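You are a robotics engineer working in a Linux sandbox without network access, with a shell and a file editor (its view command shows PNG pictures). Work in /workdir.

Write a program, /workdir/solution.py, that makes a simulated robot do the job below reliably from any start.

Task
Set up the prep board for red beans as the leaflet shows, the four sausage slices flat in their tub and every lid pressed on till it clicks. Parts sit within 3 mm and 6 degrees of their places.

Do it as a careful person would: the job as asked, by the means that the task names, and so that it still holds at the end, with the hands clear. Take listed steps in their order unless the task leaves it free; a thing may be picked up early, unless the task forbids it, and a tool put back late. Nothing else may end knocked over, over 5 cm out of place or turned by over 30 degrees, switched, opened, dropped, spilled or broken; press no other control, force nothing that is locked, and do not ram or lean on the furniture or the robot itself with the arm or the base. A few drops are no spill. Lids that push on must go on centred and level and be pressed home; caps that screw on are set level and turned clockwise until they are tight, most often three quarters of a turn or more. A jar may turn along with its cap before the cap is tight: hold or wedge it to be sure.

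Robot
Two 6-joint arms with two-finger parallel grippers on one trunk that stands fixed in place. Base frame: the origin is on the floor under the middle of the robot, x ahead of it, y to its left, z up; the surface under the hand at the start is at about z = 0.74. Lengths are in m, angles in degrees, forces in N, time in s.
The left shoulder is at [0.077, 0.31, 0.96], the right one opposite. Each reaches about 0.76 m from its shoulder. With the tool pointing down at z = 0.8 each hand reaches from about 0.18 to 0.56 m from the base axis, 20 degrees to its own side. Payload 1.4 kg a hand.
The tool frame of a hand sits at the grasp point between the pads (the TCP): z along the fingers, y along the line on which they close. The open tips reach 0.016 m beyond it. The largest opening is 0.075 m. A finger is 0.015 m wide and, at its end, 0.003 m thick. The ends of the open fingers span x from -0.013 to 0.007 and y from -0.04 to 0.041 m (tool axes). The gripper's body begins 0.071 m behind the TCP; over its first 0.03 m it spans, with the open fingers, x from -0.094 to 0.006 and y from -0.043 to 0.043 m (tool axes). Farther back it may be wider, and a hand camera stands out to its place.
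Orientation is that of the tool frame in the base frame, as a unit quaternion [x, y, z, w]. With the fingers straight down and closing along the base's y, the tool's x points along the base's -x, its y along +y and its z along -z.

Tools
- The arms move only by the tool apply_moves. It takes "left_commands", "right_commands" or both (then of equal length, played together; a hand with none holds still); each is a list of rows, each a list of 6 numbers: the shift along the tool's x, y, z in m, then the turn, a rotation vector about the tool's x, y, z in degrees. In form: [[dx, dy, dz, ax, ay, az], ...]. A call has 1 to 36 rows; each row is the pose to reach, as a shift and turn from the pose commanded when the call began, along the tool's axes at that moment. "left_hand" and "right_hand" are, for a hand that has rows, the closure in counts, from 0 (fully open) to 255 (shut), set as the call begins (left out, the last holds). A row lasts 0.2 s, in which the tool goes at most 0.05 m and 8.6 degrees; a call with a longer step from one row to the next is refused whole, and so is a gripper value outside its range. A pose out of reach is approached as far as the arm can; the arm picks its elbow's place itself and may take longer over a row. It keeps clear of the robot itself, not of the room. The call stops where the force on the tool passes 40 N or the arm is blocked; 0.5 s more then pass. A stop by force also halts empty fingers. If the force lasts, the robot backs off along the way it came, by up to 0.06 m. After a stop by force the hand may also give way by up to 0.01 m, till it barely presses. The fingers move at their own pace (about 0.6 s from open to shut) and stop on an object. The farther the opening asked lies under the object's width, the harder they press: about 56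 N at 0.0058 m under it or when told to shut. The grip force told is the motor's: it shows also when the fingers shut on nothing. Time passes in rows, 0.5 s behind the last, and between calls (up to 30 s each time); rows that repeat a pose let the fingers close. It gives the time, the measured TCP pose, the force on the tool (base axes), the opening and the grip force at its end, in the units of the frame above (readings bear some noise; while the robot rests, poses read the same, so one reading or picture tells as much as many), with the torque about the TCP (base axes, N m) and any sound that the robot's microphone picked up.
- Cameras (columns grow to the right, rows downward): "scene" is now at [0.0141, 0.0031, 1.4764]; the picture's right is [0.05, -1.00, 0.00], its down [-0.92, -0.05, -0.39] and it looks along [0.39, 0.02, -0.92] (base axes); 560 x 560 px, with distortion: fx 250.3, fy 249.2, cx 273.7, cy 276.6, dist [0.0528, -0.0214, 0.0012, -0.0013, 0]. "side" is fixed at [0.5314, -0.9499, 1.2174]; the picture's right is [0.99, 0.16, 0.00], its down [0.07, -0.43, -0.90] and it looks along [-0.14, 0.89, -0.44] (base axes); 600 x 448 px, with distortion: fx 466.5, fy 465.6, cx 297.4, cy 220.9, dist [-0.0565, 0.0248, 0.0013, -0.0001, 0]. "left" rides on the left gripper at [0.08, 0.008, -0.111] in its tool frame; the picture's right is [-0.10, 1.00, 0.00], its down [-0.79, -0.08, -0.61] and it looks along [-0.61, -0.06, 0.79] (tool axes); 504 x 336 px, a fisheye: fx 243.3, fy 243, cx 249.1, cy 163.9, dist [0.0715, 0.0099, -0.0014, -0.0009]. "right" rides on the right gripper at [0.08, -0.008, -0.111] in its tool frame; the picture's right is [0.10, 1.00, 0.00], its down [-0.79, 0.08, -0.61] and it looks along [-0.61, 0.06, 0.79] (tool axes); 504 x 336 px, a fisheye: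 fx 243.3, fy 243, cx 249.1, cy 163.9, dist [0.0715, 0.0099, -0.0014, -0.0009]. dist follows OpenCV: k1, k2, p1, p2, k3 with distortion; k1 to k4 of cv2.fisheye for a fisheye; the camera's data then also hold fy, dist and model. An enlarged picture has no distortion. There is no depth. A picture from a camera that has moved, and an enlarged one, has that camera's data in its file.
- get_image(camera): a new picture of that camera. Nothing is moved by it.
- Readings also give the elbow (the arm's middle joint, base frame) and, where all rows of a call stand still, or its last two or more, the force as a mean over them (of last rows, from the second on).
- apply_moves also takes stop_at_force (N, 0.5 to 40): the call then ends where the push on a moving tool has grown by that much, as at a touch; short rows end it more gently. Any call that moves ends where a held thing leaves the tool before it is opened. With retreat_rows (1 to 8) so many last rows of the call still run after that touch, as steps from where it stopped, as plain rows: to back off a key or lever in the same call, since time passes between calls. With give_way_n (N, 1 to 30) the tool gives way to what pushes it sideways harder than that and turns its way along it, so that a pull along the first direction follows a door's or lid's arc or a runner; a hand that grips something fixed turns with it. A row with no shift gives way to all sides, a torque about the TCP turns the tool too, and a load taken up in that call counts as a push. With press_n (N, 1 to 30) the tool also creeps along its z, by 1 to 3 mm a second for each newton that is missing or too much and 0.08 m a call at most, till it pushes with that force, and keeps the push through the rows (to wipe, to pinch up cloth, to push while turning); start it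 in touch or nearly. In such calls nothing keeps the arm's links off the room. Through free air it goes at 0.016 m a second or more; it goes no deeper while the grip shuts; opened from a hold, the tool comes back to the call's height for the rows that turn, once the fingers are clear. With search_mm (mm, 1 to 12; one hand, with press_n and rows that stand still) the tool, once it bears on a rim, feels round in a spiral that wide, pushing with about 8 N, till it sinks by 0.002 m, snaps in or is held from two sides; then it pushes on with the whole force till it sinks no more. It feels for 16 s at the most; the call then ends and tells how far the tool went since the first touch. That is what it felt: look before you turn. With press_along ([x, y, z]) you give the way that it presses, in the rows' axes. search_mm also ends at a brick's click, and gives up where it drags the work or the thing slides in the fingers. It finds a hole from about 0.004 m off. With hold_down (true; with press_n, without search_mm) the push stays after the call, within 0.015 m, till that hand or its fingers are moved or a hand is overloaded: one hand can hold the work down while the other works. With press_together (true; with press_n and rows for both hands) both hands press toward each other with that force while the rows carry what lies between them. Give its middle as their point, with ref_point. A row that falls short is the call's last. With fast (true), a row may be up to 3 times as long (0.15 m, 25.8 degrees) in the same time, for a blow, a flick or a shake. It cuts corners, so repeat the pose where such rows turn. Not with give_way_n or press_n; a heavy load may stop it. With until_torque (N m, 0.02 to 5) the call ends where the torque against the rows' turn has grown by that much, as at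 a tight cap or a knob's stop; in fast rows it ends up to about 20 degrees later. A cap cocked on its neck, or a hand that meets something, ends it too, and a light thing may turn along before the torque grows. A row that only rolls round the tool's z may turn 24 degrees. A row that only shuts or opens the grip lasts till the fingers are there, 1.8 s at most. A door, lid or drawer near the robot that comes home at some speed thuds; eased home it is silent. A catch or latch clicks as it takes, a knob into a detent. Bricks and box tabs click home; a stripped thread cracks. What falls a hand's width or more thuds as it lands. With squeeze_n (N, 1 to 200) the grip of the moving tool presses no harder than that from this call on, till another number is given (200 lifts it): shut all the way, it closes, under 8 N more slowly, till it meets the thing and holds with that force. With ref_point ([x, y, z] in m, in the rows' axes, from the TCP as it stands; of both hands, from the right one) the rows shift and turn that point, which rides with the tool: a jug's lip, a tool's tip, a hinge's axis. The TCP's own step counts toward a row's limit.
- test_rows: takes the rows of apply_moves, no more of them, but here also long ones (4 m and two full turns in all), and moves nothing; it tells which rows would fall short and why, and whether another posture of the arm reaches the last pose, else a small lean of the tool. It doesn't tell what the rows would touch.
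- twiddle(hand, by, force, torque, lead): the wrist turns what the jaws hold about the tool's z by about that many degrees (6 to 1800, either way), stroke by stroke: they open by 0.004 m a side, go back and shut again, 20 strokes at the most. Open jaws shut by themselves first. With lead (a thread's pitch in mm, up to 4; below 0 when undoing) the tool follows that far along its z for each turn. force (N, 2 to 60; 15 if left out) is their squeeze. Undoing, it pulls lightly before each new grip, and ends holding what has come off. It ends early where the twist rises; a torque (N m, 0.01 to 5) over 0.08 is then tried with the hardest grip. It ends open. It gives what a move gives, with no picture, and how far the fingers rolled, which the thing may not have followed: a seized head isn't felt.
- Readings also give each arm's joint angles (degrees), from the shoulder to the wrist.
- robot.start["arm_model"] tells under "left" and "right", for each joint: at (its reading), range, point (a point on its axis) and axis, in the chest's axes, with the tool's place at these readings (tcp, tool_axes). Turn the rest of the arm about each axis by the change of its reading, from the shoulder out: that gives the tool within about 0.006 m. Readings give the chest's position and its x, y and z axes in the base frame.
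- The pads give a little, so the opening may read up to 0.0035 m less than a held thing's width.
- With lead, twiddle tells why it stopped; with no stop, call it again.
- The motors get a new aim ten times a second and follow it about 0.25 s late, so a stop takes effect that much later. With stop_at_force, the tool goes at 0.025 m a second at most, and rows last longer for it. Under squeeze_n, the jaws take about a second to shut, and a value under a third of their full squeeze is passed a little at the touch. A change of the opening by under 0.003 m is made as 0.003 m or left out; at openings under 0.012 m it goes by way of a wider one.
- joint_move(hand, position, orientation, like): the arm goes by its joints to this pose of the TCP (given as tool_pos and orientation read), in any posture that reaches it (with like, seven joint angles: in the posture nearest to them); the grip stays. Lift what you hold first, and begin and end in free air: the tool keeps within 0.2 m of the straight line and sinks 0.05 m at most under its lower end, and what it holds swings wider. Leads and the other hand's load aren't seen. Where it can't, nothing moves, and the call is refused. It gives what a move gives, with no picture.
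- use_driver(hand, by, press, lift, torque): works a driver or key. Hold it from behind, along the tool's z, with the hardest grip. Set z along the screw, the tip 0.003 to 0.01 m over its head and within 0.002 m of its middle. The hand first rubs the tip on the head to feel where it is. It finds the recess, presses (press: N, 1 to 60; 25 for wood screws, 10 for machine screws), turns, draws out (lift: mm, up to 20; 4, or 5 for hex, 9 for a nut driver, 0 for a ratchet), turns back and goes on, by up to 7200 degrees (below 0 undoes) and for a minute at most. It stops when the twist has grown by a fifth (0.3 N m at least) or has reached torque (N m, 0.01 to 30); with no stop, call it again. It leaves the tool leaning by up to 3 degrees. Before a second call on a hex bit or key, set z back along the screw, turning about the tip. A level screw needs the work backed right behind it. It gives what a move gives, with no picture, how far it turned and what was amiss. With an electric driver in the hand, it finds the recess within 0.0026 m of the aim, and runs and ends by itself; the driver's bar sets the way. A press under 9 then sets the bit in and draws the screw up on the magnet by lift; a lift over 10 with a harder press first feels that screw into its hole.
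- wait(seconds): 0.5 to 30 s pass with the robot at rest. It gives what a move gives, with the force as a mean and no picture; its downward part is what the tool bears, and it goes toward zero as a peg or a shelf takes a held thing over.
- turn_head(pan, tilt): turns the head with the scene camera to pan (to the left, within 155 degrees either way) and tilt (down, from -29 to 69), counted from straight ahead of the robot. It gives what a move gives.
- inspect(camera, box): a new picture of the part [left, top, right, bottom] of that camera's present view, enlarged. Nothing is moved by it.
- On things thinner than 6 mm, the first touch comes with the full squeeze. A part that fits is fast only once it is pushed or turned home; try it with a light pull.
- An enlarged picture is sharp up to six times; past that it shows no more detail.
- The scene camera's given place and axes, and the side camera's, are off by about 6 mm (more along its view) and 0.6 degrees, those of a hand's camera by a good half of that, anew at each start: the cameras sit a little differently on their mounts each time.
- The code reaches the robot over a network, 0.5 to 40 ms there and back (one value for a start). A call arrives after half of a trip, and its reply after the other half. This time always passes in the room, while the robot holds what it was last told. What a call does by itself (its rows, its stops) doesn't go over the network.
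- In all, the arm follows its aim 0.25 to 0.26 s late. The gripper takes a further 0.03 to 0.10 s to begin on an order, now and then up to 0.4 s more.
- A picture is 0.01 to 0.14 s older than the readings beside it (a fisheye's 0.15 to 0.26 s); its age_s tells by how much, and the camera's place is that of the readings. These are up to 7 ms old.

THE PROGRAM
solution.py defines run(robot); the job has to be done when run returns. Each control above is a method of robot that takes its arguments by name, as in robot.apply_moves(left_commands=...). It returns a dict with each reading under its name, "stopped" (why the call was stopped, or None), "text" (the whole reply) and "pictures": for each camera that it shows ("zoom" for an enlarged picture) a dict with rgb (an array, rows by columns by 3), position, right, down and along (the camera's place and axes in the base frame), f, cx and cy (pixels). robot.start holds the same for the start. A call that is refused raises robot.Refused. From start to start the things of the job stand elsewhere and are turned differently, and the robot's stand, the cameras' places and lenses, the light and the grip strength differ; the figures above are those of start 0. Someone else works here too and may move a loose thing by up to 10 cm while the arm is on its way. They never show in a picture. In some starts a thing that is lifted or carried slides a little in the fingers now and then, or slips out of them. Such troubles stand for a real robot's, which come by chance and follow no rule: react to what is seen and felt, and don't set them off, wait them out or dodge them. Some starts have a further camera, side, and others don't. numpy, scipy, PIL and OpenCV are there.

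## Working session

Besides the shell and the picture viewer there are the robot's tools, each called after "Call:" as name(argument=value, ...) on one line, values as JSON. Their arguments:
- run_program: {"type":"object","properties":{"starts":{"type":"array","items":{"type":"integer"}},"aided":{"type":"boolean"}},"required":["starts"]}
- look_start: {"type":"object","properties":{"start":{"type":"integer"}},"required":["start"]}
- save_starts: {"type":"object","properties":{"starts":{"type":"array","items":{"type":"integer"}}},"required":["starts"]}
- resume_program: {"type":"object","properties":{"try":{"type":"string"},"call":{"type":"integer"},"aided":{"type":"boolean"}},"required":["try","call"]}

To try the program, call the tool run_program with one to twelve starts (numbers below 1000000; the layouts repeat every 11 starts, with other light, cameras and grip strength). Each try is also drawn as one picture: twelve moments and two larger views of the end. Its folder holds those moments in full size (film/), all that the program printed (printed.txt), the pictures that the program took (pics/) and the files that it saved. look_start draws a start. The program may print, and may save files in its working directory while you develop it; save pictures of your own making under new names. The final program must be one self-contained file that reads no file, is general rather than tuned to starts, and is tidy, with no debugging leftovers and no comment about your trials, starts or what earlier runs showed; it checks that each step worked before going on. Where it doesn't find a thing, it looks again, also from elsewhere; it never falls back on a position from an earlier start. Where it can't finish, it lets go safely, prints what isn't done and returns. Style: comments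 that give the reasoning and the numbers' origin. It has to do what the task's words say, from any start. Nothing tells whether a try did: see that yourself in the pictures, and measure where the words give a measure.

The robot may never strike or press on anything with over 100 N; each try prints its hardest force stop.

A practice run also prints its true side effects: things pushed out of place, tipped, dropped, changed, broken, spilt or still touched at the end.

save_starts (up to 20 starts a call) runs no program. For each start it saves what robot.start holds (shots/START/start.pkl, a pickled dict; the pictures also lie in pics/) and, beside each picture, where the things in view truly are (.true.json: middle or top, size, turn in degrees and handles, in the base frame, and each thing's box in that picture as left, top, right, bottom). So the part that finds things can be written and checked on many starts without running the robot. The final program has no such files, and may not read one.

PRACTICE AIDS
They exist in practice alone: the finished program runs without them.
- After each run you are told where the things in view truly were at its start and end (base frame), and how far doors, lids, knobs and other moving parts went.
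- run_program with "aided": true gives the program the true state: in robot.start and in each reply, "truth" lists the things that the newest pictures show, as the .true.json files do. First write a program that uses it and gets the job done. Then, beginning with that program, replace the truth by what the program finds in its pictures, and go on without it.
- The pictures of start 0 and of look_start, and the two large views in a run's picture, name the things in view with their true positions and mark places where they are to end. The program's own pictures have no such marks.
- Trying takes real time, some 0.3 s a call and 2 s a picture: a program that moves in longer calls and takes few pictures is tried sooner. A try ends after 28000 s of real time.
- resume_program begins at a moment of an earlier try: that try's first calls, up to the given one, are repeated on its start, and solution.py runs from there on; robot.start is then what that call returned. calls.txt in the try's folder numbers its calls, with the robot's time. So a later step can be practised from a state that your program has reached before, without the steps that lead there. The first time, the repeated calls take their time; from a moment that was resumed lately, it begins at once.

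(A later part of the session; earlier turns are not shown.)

```bash
cd /workdir; grep -h -i 'heard\|stopped' runs/015_start*/log.txt | cut -c1-330; grep -n -A24 'PRESS_HOME' runs/015_start3/log.txt | head -28 | cut -c1-220
```

```text
[228]   l send n=1 t=369.8 {'pace': 0.005, 'rest': 3} op=None z=0.8258 err=[32.3, -16.2, 25.2, -3.9, -8.1, -0.1] F=[-0.8, 0.5, 18.6] w=0.0 g=13.7  heard=snap
[342]   r send n=1 t=560.0 {'pace': 0.005, 'rest': 3} op=None z=0.8284 err=[12.7, 13.0, 15.5, 3.4, -3.1, -0.0] F=[-1.5, -0.3, 14.6] w=0.0 g=44.8  heard=snap
[445]   r send n=1 t=719.6 {'pace': 0.005, 'stop_at_force': 8} op=None z=0.7568 err=[0.0, -0.5, -2.9, 0.1, 0.1, -0.4] F=[-7.7, 1.4, 1.2] w=0.0748 g=0.0 stopped in row 3 (right hand): the force on the tool changed by as much as was asked; the commanded pose now lies on the row's line, as far along as the tool got
[446]   r send n=0 t=721.5 {'rest': 7, 'squeeze_n': 15} op=0 z=0.7530 err=[-1.2, -1.2, -6.7, -0.1, 0.0, -0.6] F=[-4.1, 0.5, 2.6] w=0.0592 g=13.7 stopped in row 2 (right hand): the force on the tool passed its limit at 40 N (the readings are from after the stop); the commanded pose is now the measured one
[466]   r send n=1 t=753.8 {'pace': 0.005, 'rest': 3} op=None z=0.8301 err=[5.0, 5.7, 11.9, 1.3, -2.3, -0.6] F=[-0.6, -0.2, 15.7] w=0.0 g=42.0  heard=snap
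[595]   r send n=1 t=955.0 {'pace': 0.005, 'rest': 3} op=None z=0.8304 err=[1.2, 3.9, 6.7, 0.7, -1.3, -0.5] F=[0.5, 1.0, 14.7] w=0.0 g=12.4  heard=snap
[223]   l send n=1 t=383.7 {'pace': 0.005, 'rest': 3} op=None z=0.8278 err=[26.7, -15.3, 22.6, -3.6, -6.1, 0.1] F=[-1.1, 0.5, 15.3] w=0.0 g=10.8  heard=snap
[340]   r send n=1 t=574.5 {'pace': 0.005, 'rest': 3} op=None z=0.8306 err=[12.4, 8.6, 11.9, 2.2, -3.1, -0.1] F=[0.2, 0.3, 11.5] w=0.0 g=41.2  heard=snap
[463]   r send n=1 t=776.9 {'pace': 0.005, 'rest': 3} op=None z=0.8294 err=[2.1, 1.0, 10.3, 0.4, -0.9, -0.2] F=[0.5, 0.7, 17.9] w=0.0 g=21.1  heard=snap
[584]   r send n=1 t=963.9 {'pace': 0.003, 'stop_at_force': 6} op=None z=0.8247 err=[0.5, 2.2, 3.0, 0.2, -0.2, -0.1] F=[0.2, -0.9, 1.5] w=0.0588 g=10.8 stopped in row 5 (right hand): the force on the tool changed by as much as was asked; the commanded pose now lies on the row's line, as far along as the tool got
[592]   r send n=1 t=976.0 {'pace': 0.005, 'rest': 3} op=None z=0.8310 err=[0.8, 1.5, 5.6, 0.6, -0.3, -0.5] F=[-0.0, 0.5, 12.2] w=0.0 g=22.6  heard=snap
[794]   l send n=1 t=1295.8 {'pace': 0.003, 'stop_at_force': 8} op=None z=0.8116 err=[1.7, 0.2, 17.2, -0.2, 0.5, -0.1] F=[-0.1, -0.2, -0.2] w=0.0355 g=11.1 stopped in row 3 (left hand): the force on the tool changed by as much as was asked; the commanded pose now lies on the row's line, as far along as the tool got
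[806]   l send n=1 t=1313.5 {'pace': 0.003, 'stop_at_force': 5} op=None z=0.7938 err=[0.8, -0.1, 7.0, 0.5, 0.1, -0.2] F=[-1.4, 1.1, -1.3] w=0.0355 g=11.5 stopped in row 5 (left hand): the force on the tool changed by as much as was asked; the commanded pose now lies on the row's line, as far along as the tool got
[862]   l send n=1 t=1403.3 {'pace': 0.003, 'stop_at_force': 5} op=None z=0.7924 err=[1.8, -1.1, 6.5, 0.3, -0.2, -0.2] F=[0.3, -0.3, -1.9] w=0.0355 g=10.8 stopped in row 5 (left hand): the force on the tool changed by as much as was asked; the commanded pose now lies on the row's line, as far along as the tool got
[887]   l send n=1 t=1441.7 {'pace': 0.003, 'stop_at_force': 8} op=None z=0.8107 err=[-0.3, 0.2, 11.3, -0.0, 0.4, -0.4] F=[-1.2, 1.0, -0.9] w=0.0355 g=11.0 stopped in row 6 (left hand): the force on the tool changed by as much as was asked; the commanded pose now lies on the row's line, as far along as the tool got
[898]   l send n=1 t=1455.4 {'pace': 0.003, 'stop_at_force': 8} op=None z=0.8120 err=[1.3, -0.4, 12.8, 0.1, 0.4, -0.2] F=[-0.2, 1.4, 0.1] w=0.0355 g=11.2 stopped in row 5 (left hand): the force on the tool changed by as much as was asked; the commanded pose now lies on the row's line, as far along as the tool got
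[905]   l send n=1 t=1464.9 {'pace': 0.003, 'stop_at_force': 8} op=None z=0.8113 err=[0.7, 1.2, 12.0, 0.2, 0.2, -0.2] F=[-1.5, 1.2, -0.9] w=0.0355 g=11.6 stopped in row 5 (left hand): the force on the tool changed by as much as was asked; the commanded pose now lies on the row's line, as far along as the tool got
[912]   l send n=1 t=1476.5 {'pace': 0.003, 'stop_at_force': 5} op=None z=0.7948 err=[-0.2, 0.5, 3.6, 0.6, -0.1, -0.3] F=[0.8, -0.5, 1.6] w=0.0355 g=11.4 stopped in row 6 (left hand): the force on the tool changed by as much as was asked; the commanded pose now lies on the row's line, as far along as the tool got
281:[219] PRESS_HOME red lid
282-[220]   l send n=5 t=358.0 {'pace': 0.035, 'rest': 0} op=None z=0.8463 err=[1.7, -0.7, -3.1, -0.0, -0.0, 0.0] F=[-0.6, -0.7, -0.9] w=0.069 g=0.1 
283-[221]   l send n=2 t=359.9 {'pace': 0.035, 'rest': 5} op=0.075 z=0.8463 err=[-0.1, -0.4, -3.1, 0.3, 0.4, 0.4] F=[2.5, -1.4, -0.2] w=0.075 g=0.0 
284-[222]   view (0.8, 307) corr [-1.5, -1.5, -1.1, 0.0, 0.1, -0.0] {'red lid': 0.64}
285-[222]    target red lid | est-true [-108.7, 289.2, 60.4] tilt 0
286-[223]   l send n=1 t=361.4 {'pace': 0.01, 'squeeze_n': 15} op=0 z=0.8394 err=[0.8, -1.0, 0.6, 0.1, 0.1, 0.2] F=[0.0, -0.1, 0.2] w=0.0574 g=0.1 
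287-[224]   l send n=1 t=363.1 {'pace': 0.005, 'rest': 3} op=None z=0.8316 err=[5.1, -2.7, 4.7, -0.6, -1.2, 0.2] F=[-0.6, 0.0, 6.0] w=0.0343 g=1.2 
288-[225]   l send n=1 t=364.9 {'pace': 0.005, 'rest': 3} op=None z=0.8313 err=[13.1, -6.5, 11.5, -1.5, -3.2, 0.1] F=[-1.2, 0.3, 7.9] w=0.0106 g=2.9 
289-[226]   l send n=1 t=366.6 {'pace': 0.005, 'rest': 3} op=None z=0.8294 err=[20.4, -9.9, 16.7, -2.4, -5.1, 0.1] F=[-0.9, 0.6, 10.6] w=0.0 g=13.1 
290-[227]   l send n=1 t=368.3 {'pace': 0.005, 'rest': 3} op=None z=0.8277 err=[27.2, -14.1, 21.6, -3.3, -6.8, -0.0] F=[0.7, -0.3, 16.5] w=0.0 g=13.0 
291-[228]   l send n=1 t=369.8 {'pace': 0.005, 'rest': 3} op=None z=0.8258 err=[32.3, -16.2, 25.2, -3.9, -8.1, -0.1] F=[-0.8, 0.5, 18.6] w=0.0 g=13.7  heard=snap
292-[229]   l send n=1 t=371.5 {'pace': 0.005, 'rest': 3} op=None z=0.8234 err=[38.4, -19.4, 28.7, -4.7, -9.6, -0.0] F=[0.1, -0.2, 20.6] w=0.0 g=13.1 
293-[230]   l send n=1 t=373.0 {'pace': 0.005, 'rest': 3} op=None z=0.8218 err=[43.9, -23.2, 32.4, -5.4, -11.0, -0.1] F=[0.6, -0.3, 24.9] w=0.0 g=13.2 
294-[231]   l send n=1 t=374.5 {'pace': 0.005, 'rest': 3} op=None z=0.8168 err=[48.0, -26.1, 32.2, -5.9, -12.1, -0.2] F=[0.2, 0.0, 24.7] w=0.0 g=13.4 
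295-[232]   l send n=9 t=377.2  op=None z=0.8327 err=[0.5, -0.8, -1.0, 0.1, 0.1, 0.1] F=[0.2, 0.0, 0.4] w=0.0 g=13.9 
296-[233]   l send n=5 t=378.8 {'pace': 0.035, 'rest': 0} op=None z=0.8467 err=[0.3, -0.8, -2.7, -0.0, -0.0, 0.0] F=[-0.1, 0.2, -0.9] w=0.0 g=13.7 
297-[234]   l send n=17 t=383.7 {'pace': 0.035, 'rest': 5} op=None z=1.3120 err=[1.6, -1.3, 2.0, 0.2, -0.5, 0.0] F=[-0.7, -0.6, -1.2] w=0.0 g=13.5 
298-[238] SURVEY 17 missing []
299:[238] PRESS_HOME red lid
300-[239]   l send n=17 t=389.4 {'pace': 0.035, 'rest': 5} op=0.075 z=0.8500 err=[1.1, -0.3, 0.6, -0.2, -0.4, 0.1] F=[-2.3, 1.3, -0.3] w=0.075 g=0.1 
301-[240]   view (0.79, 313) corr [0.9, 1.1, 0.8, -0.0, -0.0, 0.0] {'red lid': 0.59}
302-[240]    target red lid | est-true [-108.7, 289.0, 58.7] tilt 0
303-[241]   l send n=1 t=390.9 {'pace': 0.01, 'squeeze_n': 15} op=0 z=0.8381 err=[-0.4, -0.5, 1.0, -0.1, 0.1, -0.2] F=[-1.2, 0.5, -0.2] w=0.0571 g=0.0 
304-[242]   l send n=1 t=394.5 {'pace': 0.005, 'rest': 3} op=None z=0.8316 err=[6.7, -3.9, 6.5, -0.7, -1.9, -0.0] F=[-0.4, 0.3, 5.2] w=0.0029 g=1.3 
305-[243]   l send n=1 t=396.1 {'pace': 0.005, 'rest': 3} op=None z=0.8305 err=[12.1, -6.2, 11.5, -1.4, -3.1, -0.0] F=[0.7, -0.5, 9.9] w=0.0 g=45.4 
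306-[244]   l send n=1 t=397.6 {'pace': 0.005, 'rest': 3} op=None z=0.8293 err=[15.8, -7.9, 15.6, -1.9, -4.1, -0.1] F=[-0.9, 0.5, 13.1] w=0.0 g=45.3 
307-[245]   l send n=1 t=399.1 {'pace': 0.005, 'rest': 3} op=None z=0.8277 err=[21.2, -10.8, 20.2, -2.8, -5.6, -0.2] F=[-1.7, 0.8, 18.2] w=0.0 g=45.7 
308-[246]   l send n=1 t=400.8 {'pace': 0.005, 'rest': 3} op=None z=0.8261 err=[26.7, -14.2, 24.8, -3.5, -7.0, -0.1] F=[-1.8, 1.1, 21.2] w=0.0 g=45.4 
```

View /workdir/runs/015_start3/film.png

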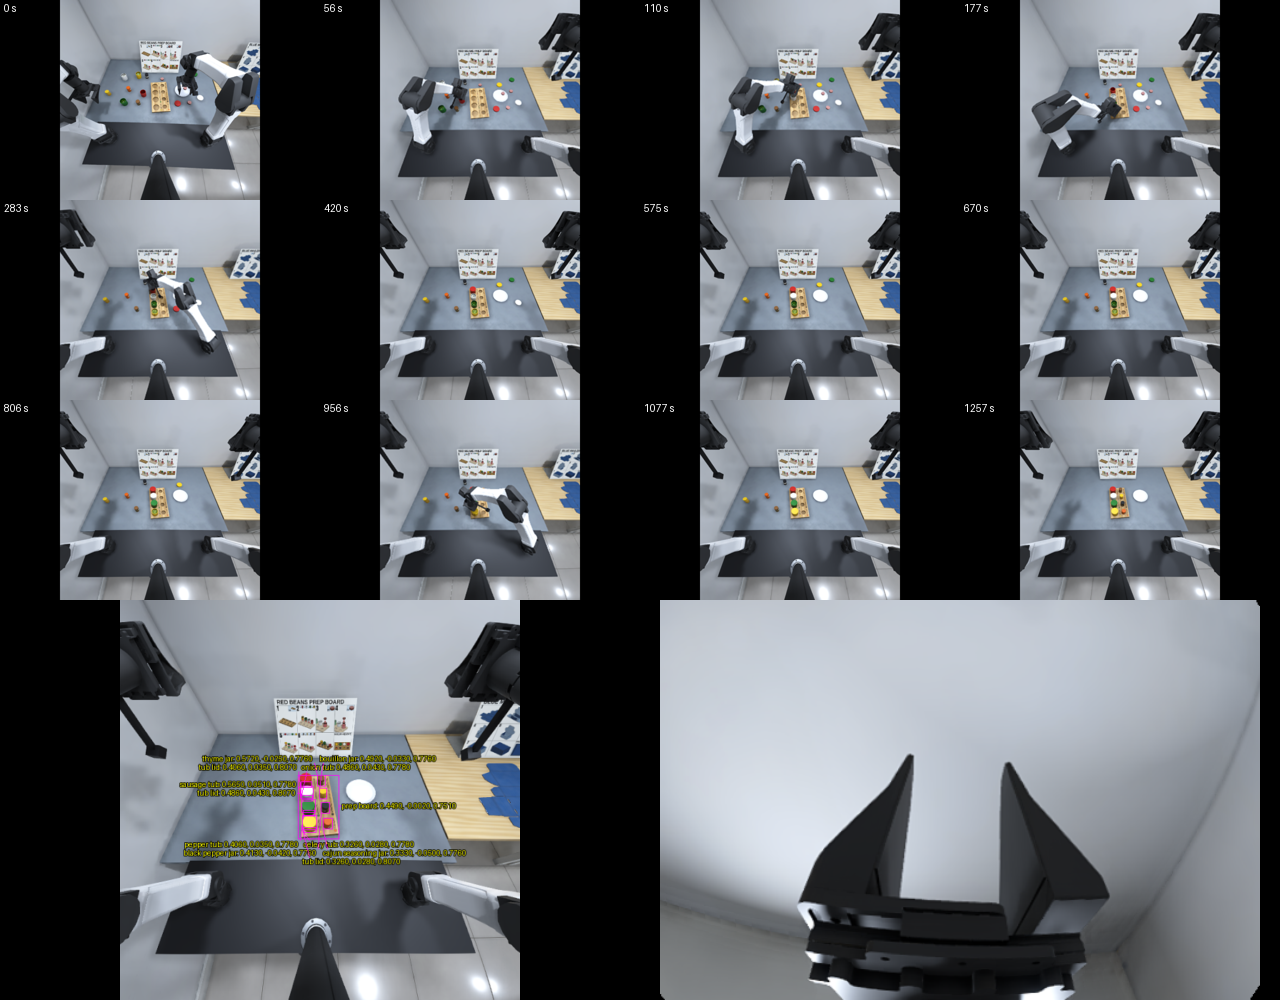

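```bash
cd /workdir; awk -F'[][]' '($2>=434 && $2<=450)' runs/015_start3/log.txt | cut -c1-200; awk -F'[][]' '($2>=783 && $2<=810)' runs/015_start7/log.txt | cut -c1-190; cd dev; ls ../runs/015_start3/v04[34]*; ls ../runs/015_start7/v07[89]* ../runs/015_start7/v08[89]*
```

```text
[434]   r send n=17 t=708.4 {'pace': 0.035, 'rest': 5} op=0.075 z=0.8493 err=[-0.2, -1.3, 1.8, -0.1, -0.3, -0.1] F=[-3.1, 0.6, 0.0] w=0.0748 g=0.1 
[435]   view None corr [-0.0, -0.0, -0.0, -0.0, 0.0, -0.0] 
[435]    target green lid | est-true [-3.5, 3.0, -0.0] tilt 0
[436]   r send n=0 t=709.5  op=None z=0.8515 err=[0.9, -1.3, 4.1, -0.2, -0.7, -0.1] F=[-3.5, 0.7, 0.2] w=0.0748 g=0.1 
[437]   view (0.86, 37) corr [-1.4, 0.9, 0.3, 0.1, 0.2, 0.0] {'green lid': 0.87}
[437]    target green lid | est-true [2.7, -4.1, -0.0] tilt 0
[438]   r send n=1 t=712.2 {'pace': 0.01, 'rest': 3} op=None z=0.7822 err=[-0.5, -0.5, 0.5, 0.1, 0.1, -0.5] F=[-1.6, 0.4, 0.3] w=0.0748 g=0.1 
[439]   view (0.76, 57) corr [-0.1, 0.1, -1.2, -0.0, -0.0, -0.0] {'green lid': 0.76}
[439]    target green lid | est-true [3.7, -4.2, -0.0] tilt 0
[440]   r send n=1 t=713.5 {'pace': 0.01} op=None z=0.7749 err=[2.1, -0.8, 1.4, 0.0, -0.6, -0.4] F=[-3.3, 0.6, 0.7] w=0.0748 g=0.1 
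[441]   r send n=1 t=714.6 {'pace': 0.01} op=None z=0.7670 err=[-2.8, -0.1, -6.8, 0.2, 0.7, -0.4] F=[3.5, -0.1, -1.2] w=0.0748 g=0.0 
[442]   r send n=1 t=715.7 {'pace': 0.01} op=None z=0.7777 err=[1.9, -0.2, 4.2, 0.1, -0.6, -0.3] F=[-3.6, 0.7, 0.9] w=0.0748 g=0.1 
[443]   r send n=1 t=716.8 {'pace': 0.01} op=None z=0.7676 err=[-1.5, 0.5, -6.2, 0.2, 0.4, -0.4] F=[2.6, -0.6, -0.8] w=0.0748 g=0.0 
[444]   r send n=1 t=718.3 {'pace': 0.005, 'stop_at_force': 8} op=None z=0.7623 err=[-0.4, 0.3, 2.6, 0.1, 0.1, -0.4] F=[-3.3, 0.5, 0.7] w=0.0748 g=0.1 
[445]   r send n=1 t=719.6 {'pace': 0.005, 'stop_at_force': 8} op=None z=0.7568 err=[0.0, -0.5, -2.9, 0.1, 0.1, -0.4] F=[-7.7, 1.4, 1.2] w=0.0748 g=0.0 stopped in row 3 (right hand): the force on the 
[446]   r send n=0 t=721.5 {'rest': 7, 'squeeze_n': 15} op=0 z=0.7530 err=[-1.2, -1.2, -6.7, -0.1, 0.0, -0.6] F=[-4.1, 0.5, 2.6] w=0.0592 g=13.7 stopped in row 2 (right hand): the force on the tool pa
[446] PUT_ON right tilt 49 bite 2 rel -20 at [0.4034 0.0314 0.802 ] r=0.477 cost 2.6
[447]   r send n=5 t=723.2 {'pace': 0.035, 'rest': 0} op=None z=0.8413 err=[-0.4, -1.0, -5.9, -0.1, -0.7, -0.4] F=[1.6, -0.1, -0.3] w=0.0592 g=13.9 
[448]   r send n=20 t=728.8 {'pace': 0.035, 'rest': 5} op=None z=0.8380 err=[4.4, 1.4, -9.8, -0.5, -0.4, -0.4] F=[0.8, 1.3, -0.7] w=0.0592 g=14.2 
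[449]   view (0.89, 560) corr [-1.2, -3.2, -0.6, 0.4, -0.2, 0.3] {'green tub': 0.92}
[449]    target green tub | est-true [0.2, 0.9, -0.4] tilt 0
[449]   held green lid 0.88 change [-0.6, 0.2, 11.9, 0.1, 5.5, -0.1] lean 5.1 foot [0.4149 0.0341 0.818 ] | est-true [3.7, 1.3, -3.1] tilt 1
[450]   r send n=1 t=730.5 {'pace': 0.01, 'rest': 3} op=None z=0.8289 err=[5.0, 2.6, -7.2, 0.0, -0.5, -0.7] F=[0.1, 0.1, 0.9] w=0.0592 g=13.6 
[783]   l send n=9 t=1284.4 {'pace': 0.035, 'rest': 5} op=None z=0.8823 err=[2.1, 0.4, -1.3, 0.0, -0.2, -0.6] F=[-1.1, 1.0, -0.6] w=0.0355 g=11.5 
[784]   view (0.83, 227) corr [2.1, 1.0, -0.3, -0.0, -0.1, 0.2] {}
[784]   held brown jar 0.5 change [0.1, -0.6, 0.7, -0.0, -0.4, 0.0] lean 0.7 foot [0.3036 0.0656 0.8298] | est-true [-0.1, -2.1, -1.2] tilt 0
[785]   l send n=1 t=1287.0 {'pace': 0.01, 'rest': 3} op=None z=0.8235 err=[1.9, 1.3, -0.7, 0.3, -0.2, -0.2] F=[-0.0, -0.2, 0.2] w=0.0355 g=11.0 
[786]   view (0.77, 162) corr [-0.5, -0.2, -0.3, -0.0, 0.1, -0.1] {'red tub': 0.35}
[786]   held brown jar 0.56 change [8.4, -1.1, -2.5, -0.0, 13.0, 0.0] lean 12.8 foot [0.2935 0.0642 0.7734] | est-true [-2.7, -3.1, 0.7] tilt 1
[787]   l send n=1 t=1288.8 {'pace': 0.01, 'rest': 3} op=None z=0.8208 err=[-2.3, -0.2, -1.9, 0.2, 0.4, -0.7] F=[1.1, -1.1, -0.7] w=0.0355 g=11.7 
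[788]   view (0.81, 182) corr [-0.2, -0.7, -0.1, -0.1, 0.2, 0.0] {'red tub': 0.33}
[788]   held brown jar 0.58 change [4.4, 0.2, -3.8, 0.0, 1.9, -0.0] lean 2.6 foot [0.292  0.0638 0.7724] | est-true [-7.0, -3.6, 2.4] tilt 12
[789]   l send n=1 t=1290.5 {'pace': 0.01, 'rest': 3} op=None z=0.8196 err=[-0.5, 0.2, -0.4, 0.2, 0.6, -0.2] F=[0.5, -0.3, -1.0] w=0.0355 g=10.9 
[790]   view (0.79, 187) corr [0.1, 0.4, 0.3, -0.0, 0.1, -0.0] {'red tub': 0.32}
[790]   held brown jar 0.24 change [0.0, 0.0, 0.0, 0.0, 0.0, 0.0] lean 0.7 foot [0.2992 0.0651 0.7719] | est-true [-6.9, -3.5, 2.9] tilt 14
[791]   l send n=1 t=1292.3 {'pace': 0.003} op=None z=0.8151 err=[-0.8, -0.5, 1.1, -0.0, 0.5, -0.3] F=[0.2, 0.6, 0.2] w=0.0355 g=11.8 
[792]   l send n=1 t=1293.4 {'pace': 0.003} op=None z=0.8143 err=[-0.6, -0.2, 0.3, 0.1, 0.5, -0.3] F=[-0.6, 0.4, -0.3] w=0.0355 g=11.3 
[793]   l send n=1 t=1294.6 {'pace': 0.003} op=None z=0.8133 err=[0.3, -0.1, -0.7, -0.0, 0.5, -0.2] F=[-0.0, 0.4, -0.1] w=0.0355 g=11.5 
[794]   l send n=1 t=1295.8 {'pace': 0.003, 'stop_at_force': 8} op=None z=0.8116 err=[1.7, 0.2, 17.2, -0.2, 0.5, -0.1] F=[-0.1, -0.2, -0.2] w=0.0355 g=11.1 stopped in row 3 (left hand): the 
[795]   l send n=5 t=1297.3 {'pace': 0.035, 'rest': 0} op=None z=0.8787 err=[1.1, 0.1, -1.4, 0.1, 0.2, -0.1] F=[0.4, 0.1, -1.0] w=0.0355 g=11.1 
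[796]   l send n=1 t=1299.1 {'pace': 0.035, 'rest': 5} op=None z=0.8795 err=[2.1, -0.7, -0.4, 0.0, 0.4, -0.4] F=[1.2, -0.9, -0.6] w=0.0355 g=11.3 
[797]   view (0.81, 322) corr [0.2, 0.4, 0.1, -0.0, -0.2, 0.1] {'yellow tub': 0.0, 'red tub': 0.44}
[797]   held brown jar 0.36 change [0.2, -0.9, 0.4, -0.0, -0.0, 0.0] lean 0.2 foot [0.3027 0.0635 0.8316] | est-true [-6.9, -4.8, 1.6] tilt 14
[798]   l send n=1 t=1301.9 {'pace': 0.01, 'rest': 3} op=None z=0.8219 err=[1.4, -0.0, 1.5, -0.1, 0.2, -0.1] F=[0.0, -0.0, -0.1] w=0.0355 g=11.3 
[799]   view (0.78, 190) corr [0.2, -0.2, 0.2, -0.0, 0.1, -0.1] {'red tub': 0.3}
[799]   held brown jar 0.18 change [0.0, 0.0, 0.0, 0.0, 0.0, 0.0] lean 0.3 foot [0.3021 0.0638 0.7736] | est-true [-7.3, -4.7, 1.6] tilt 14
[800]   l send n=0 t=1303.2  op=None z=0.8219 err=[0.6, 0.1, 0.5, -0.1, 0.2, -0.1] F=[0.1, -0.3, -0.1] w=0.0355 g=11.3 
[800] SET_DOWN left tilt 0 bite 0 rel -20 at [0.3  0.16 0.74] r=0.278 cost 0.1
[801]   l send n=5 t=1304.7 {'pace': 0.035, 'rest': 0} op=None z=0.8792 err=[2.3, -0.8, -1.2, 0.1, 0.1, 0.0] F=[0.2, -0.2, -0.4] w=0.0355 g=11.8 
[802]   l send n=9 t=1308.1 {'pace': 0.035, 'rest': 5} op=None z=0.8804 err=[3.8, 0.7, -0.0, 0.3, -0.1, 0.1] F=[1.1, -0.5, -0.9] w=0.0355 g=11.1 
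[803]   view (0.83, 303) corr [0.4, -1.2, -0.1, 0.2, -0.0, -0.2] {'red tub': 0.4}
[803]   held brown jar 0.22 change [0.0, 0.0, 0.0, 0.0, 0.0, 0.0] lean 0.5 foot [0.304  0.1601 0.8316] | est-true [-6.3, 2.8, 2.6] tilt 14
[804]   l send n=1 t=1310.9 {'pace': 0.01} op=None z=0.8011 err=[3.0, 2.0, 0.6, 0.4, 0.1, -0.1] F=[0.0, -0.1, 0.1] w=0.0355 g=11.4 
[805]   l send n=1 t=1312.1 {'pace': 0.01} op=None z=0.8002 err=[1.6, 0.5, -0.2, 0.5, 0.2, -0.3] F=[0.2, 0.2, -0.1] w=0.0355 g=11.3 
[806]   l send n=1 t=1313.5 {'pace': 0.003, 'stop_at_force': 5} op=None z=0.7938 err=[0.8, -0.1, 7.0, 0.5, 0.1, -0.2] F=[-1.4, 1.1, -1.3] w=0.0355 g=11.5 stopped in row 5 (left hand): the fo
[807]   l send n=0 t=1315.1 {'rest': 4} op=0.05399999999999999 z=0.7939 err=[0.3, -1.0, 0.1, 0.5, 0.1, -0.3] F=[-0.7, 0.6, 0.0] w=0.0544 g=0.1 
[808]   l send n=5 t=1316.6 {'pace': 0.035, 'rest': 0} op=None z=0.8479 err=[-0.3, -2.1, -1.2, 0.0, -0.0, -0.2] F=[0.1, 0.7, -1.7] w=0.0544 g=0.0 
[809]   l send n=15 t=1321.1 {'pace': 0.035, 'rest': 5} op=None z=1.3094 err=[1.7, -4.8, -0.6, 0.4, 0.3, -0.7] F=[-0.6, -0.4, -0.9] w=0.0544 g=0.1 
../runs/015_start3/v0435.jpg
../runs/015_start3/v0437.jpg
../runs/015_start3/v0439.jpg
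../runs/015_start3/v0449.jpg
../runs/015_start7/v0784.jpg
../runs/015_start7/v0786.jpg
../runs/015_start7/v0788.jpg
../runs/015_start7/v0790.jpg
../runs/015_start7/v0797.jpg
../runs/015_start7/v0799.jpg
../runs/015_start7/v0881.jpg
../runs/015_start7/v0883.jpg
../runs/015_start7/v0885.jpg
../runs/015_start7/v0890.jpg
../runs/015_start7/v0892.jpg
../runs/015_start7/v0894.jpg
```

```bash
cd /workdir; wc -l src/*.py dev/hooks.py; cat src/s1_geom.py
```

```text
   96 src/s1_geom.py
  468 src/s2_vision.py
  188 src/s3_arm.py
  273 src/s4_find.py
  328 src/s5_plan.py
  199 src/s6_hand.py
  299 src/s7_job.py
   79 dev/hooks.py
 1930 total
import copy
import itertools
import math

import cv2
import numpy as np
from scipy.spatial.transform import Rotation

# ---------------------------------------------------------------------------
# Geometry
# ---------------------------------------------------------------------------

DEG = math.pi / 180
UP = np.array([0.0, 0.0, 1.0])
TABLE_Z = 0.74


def rot_x(a):
    c, s = math.cos(a), math.sin(a)
    return np.array([[1, 0, 0], [0, c, -s], [0, s, c]])


def rot_y(a):
    c, s = math.cos(a), math.sin(a)
    return np.array([[c, 0, s], [0, 1, 0], [-s, 0, c]])


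def rot_z(a):
    c, s = math.cos(a), math.sin(a)
    return np.array([[c, -s, 0], [s, c, 0], [0, 0, 1]])


def rot(vector):
    return cv2.Rodrigues(np.asarray(vector, float))[0]


def rotvec(matrix):
    return Rotation.from_matrix(matrix).as_rotvec()


def norm(v):
    return np.linalg.norm(v, axis=-1)


def unit(v):
    return v / (norm(v)[..., None] + 1e-12)


def wrap(angle):
    return (angle + math.pi) % (2 * math.pi) - math.pi


def swing(a, b):
    """The shortest rotation that turns the unit vector a into b."""
    axis = np.cross(a, b)
    return rot(unit(axis) * math.atan2(norm(axis), a @ b))


class Pose:
    """A frame: its origin p and its axes, the columns of R."""

    def __init__(self, p=(0, 0, 0), R=None):
        self.p = np.array(p, float)
        self.R = np.eye(3) if R is None else np.array(R, float)

    def __matmul__(self, other):
        return Pose(self.p + self.R @ other.p, self.R @ other.R)

    def inverse(self):
        return Pose(-self.R.T @ self.p, self.R.T)

    def world(self, points):
        return np.asarray(points) @ self.R.T + self.p

    def local(self, points):
        return (np.asarray(points) - self.p) @ self.R

    def shifted(self, shift):
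        return Pose(self.p + shift, self.R)

    def nudged(self, step):
        """Shifted by step[:3] and turned about its origin by step[3:], in the outer axes."""
        return Pose(self.p + step[:3], rot(step[3:]) @ self.R)

    def step_to(self, other):
        return np.r_[other.p - self.p, rotvec(other.R @ self.R.T)]

    def toward(self, other, share):
        return self.nudged(self.step_to(other) * share)

    @property
    def lean(self):
        """The angle between its z axis and the vertical."""
        return math.acos(min(1.0, max(-1.0, self.R[2, 2])))
```

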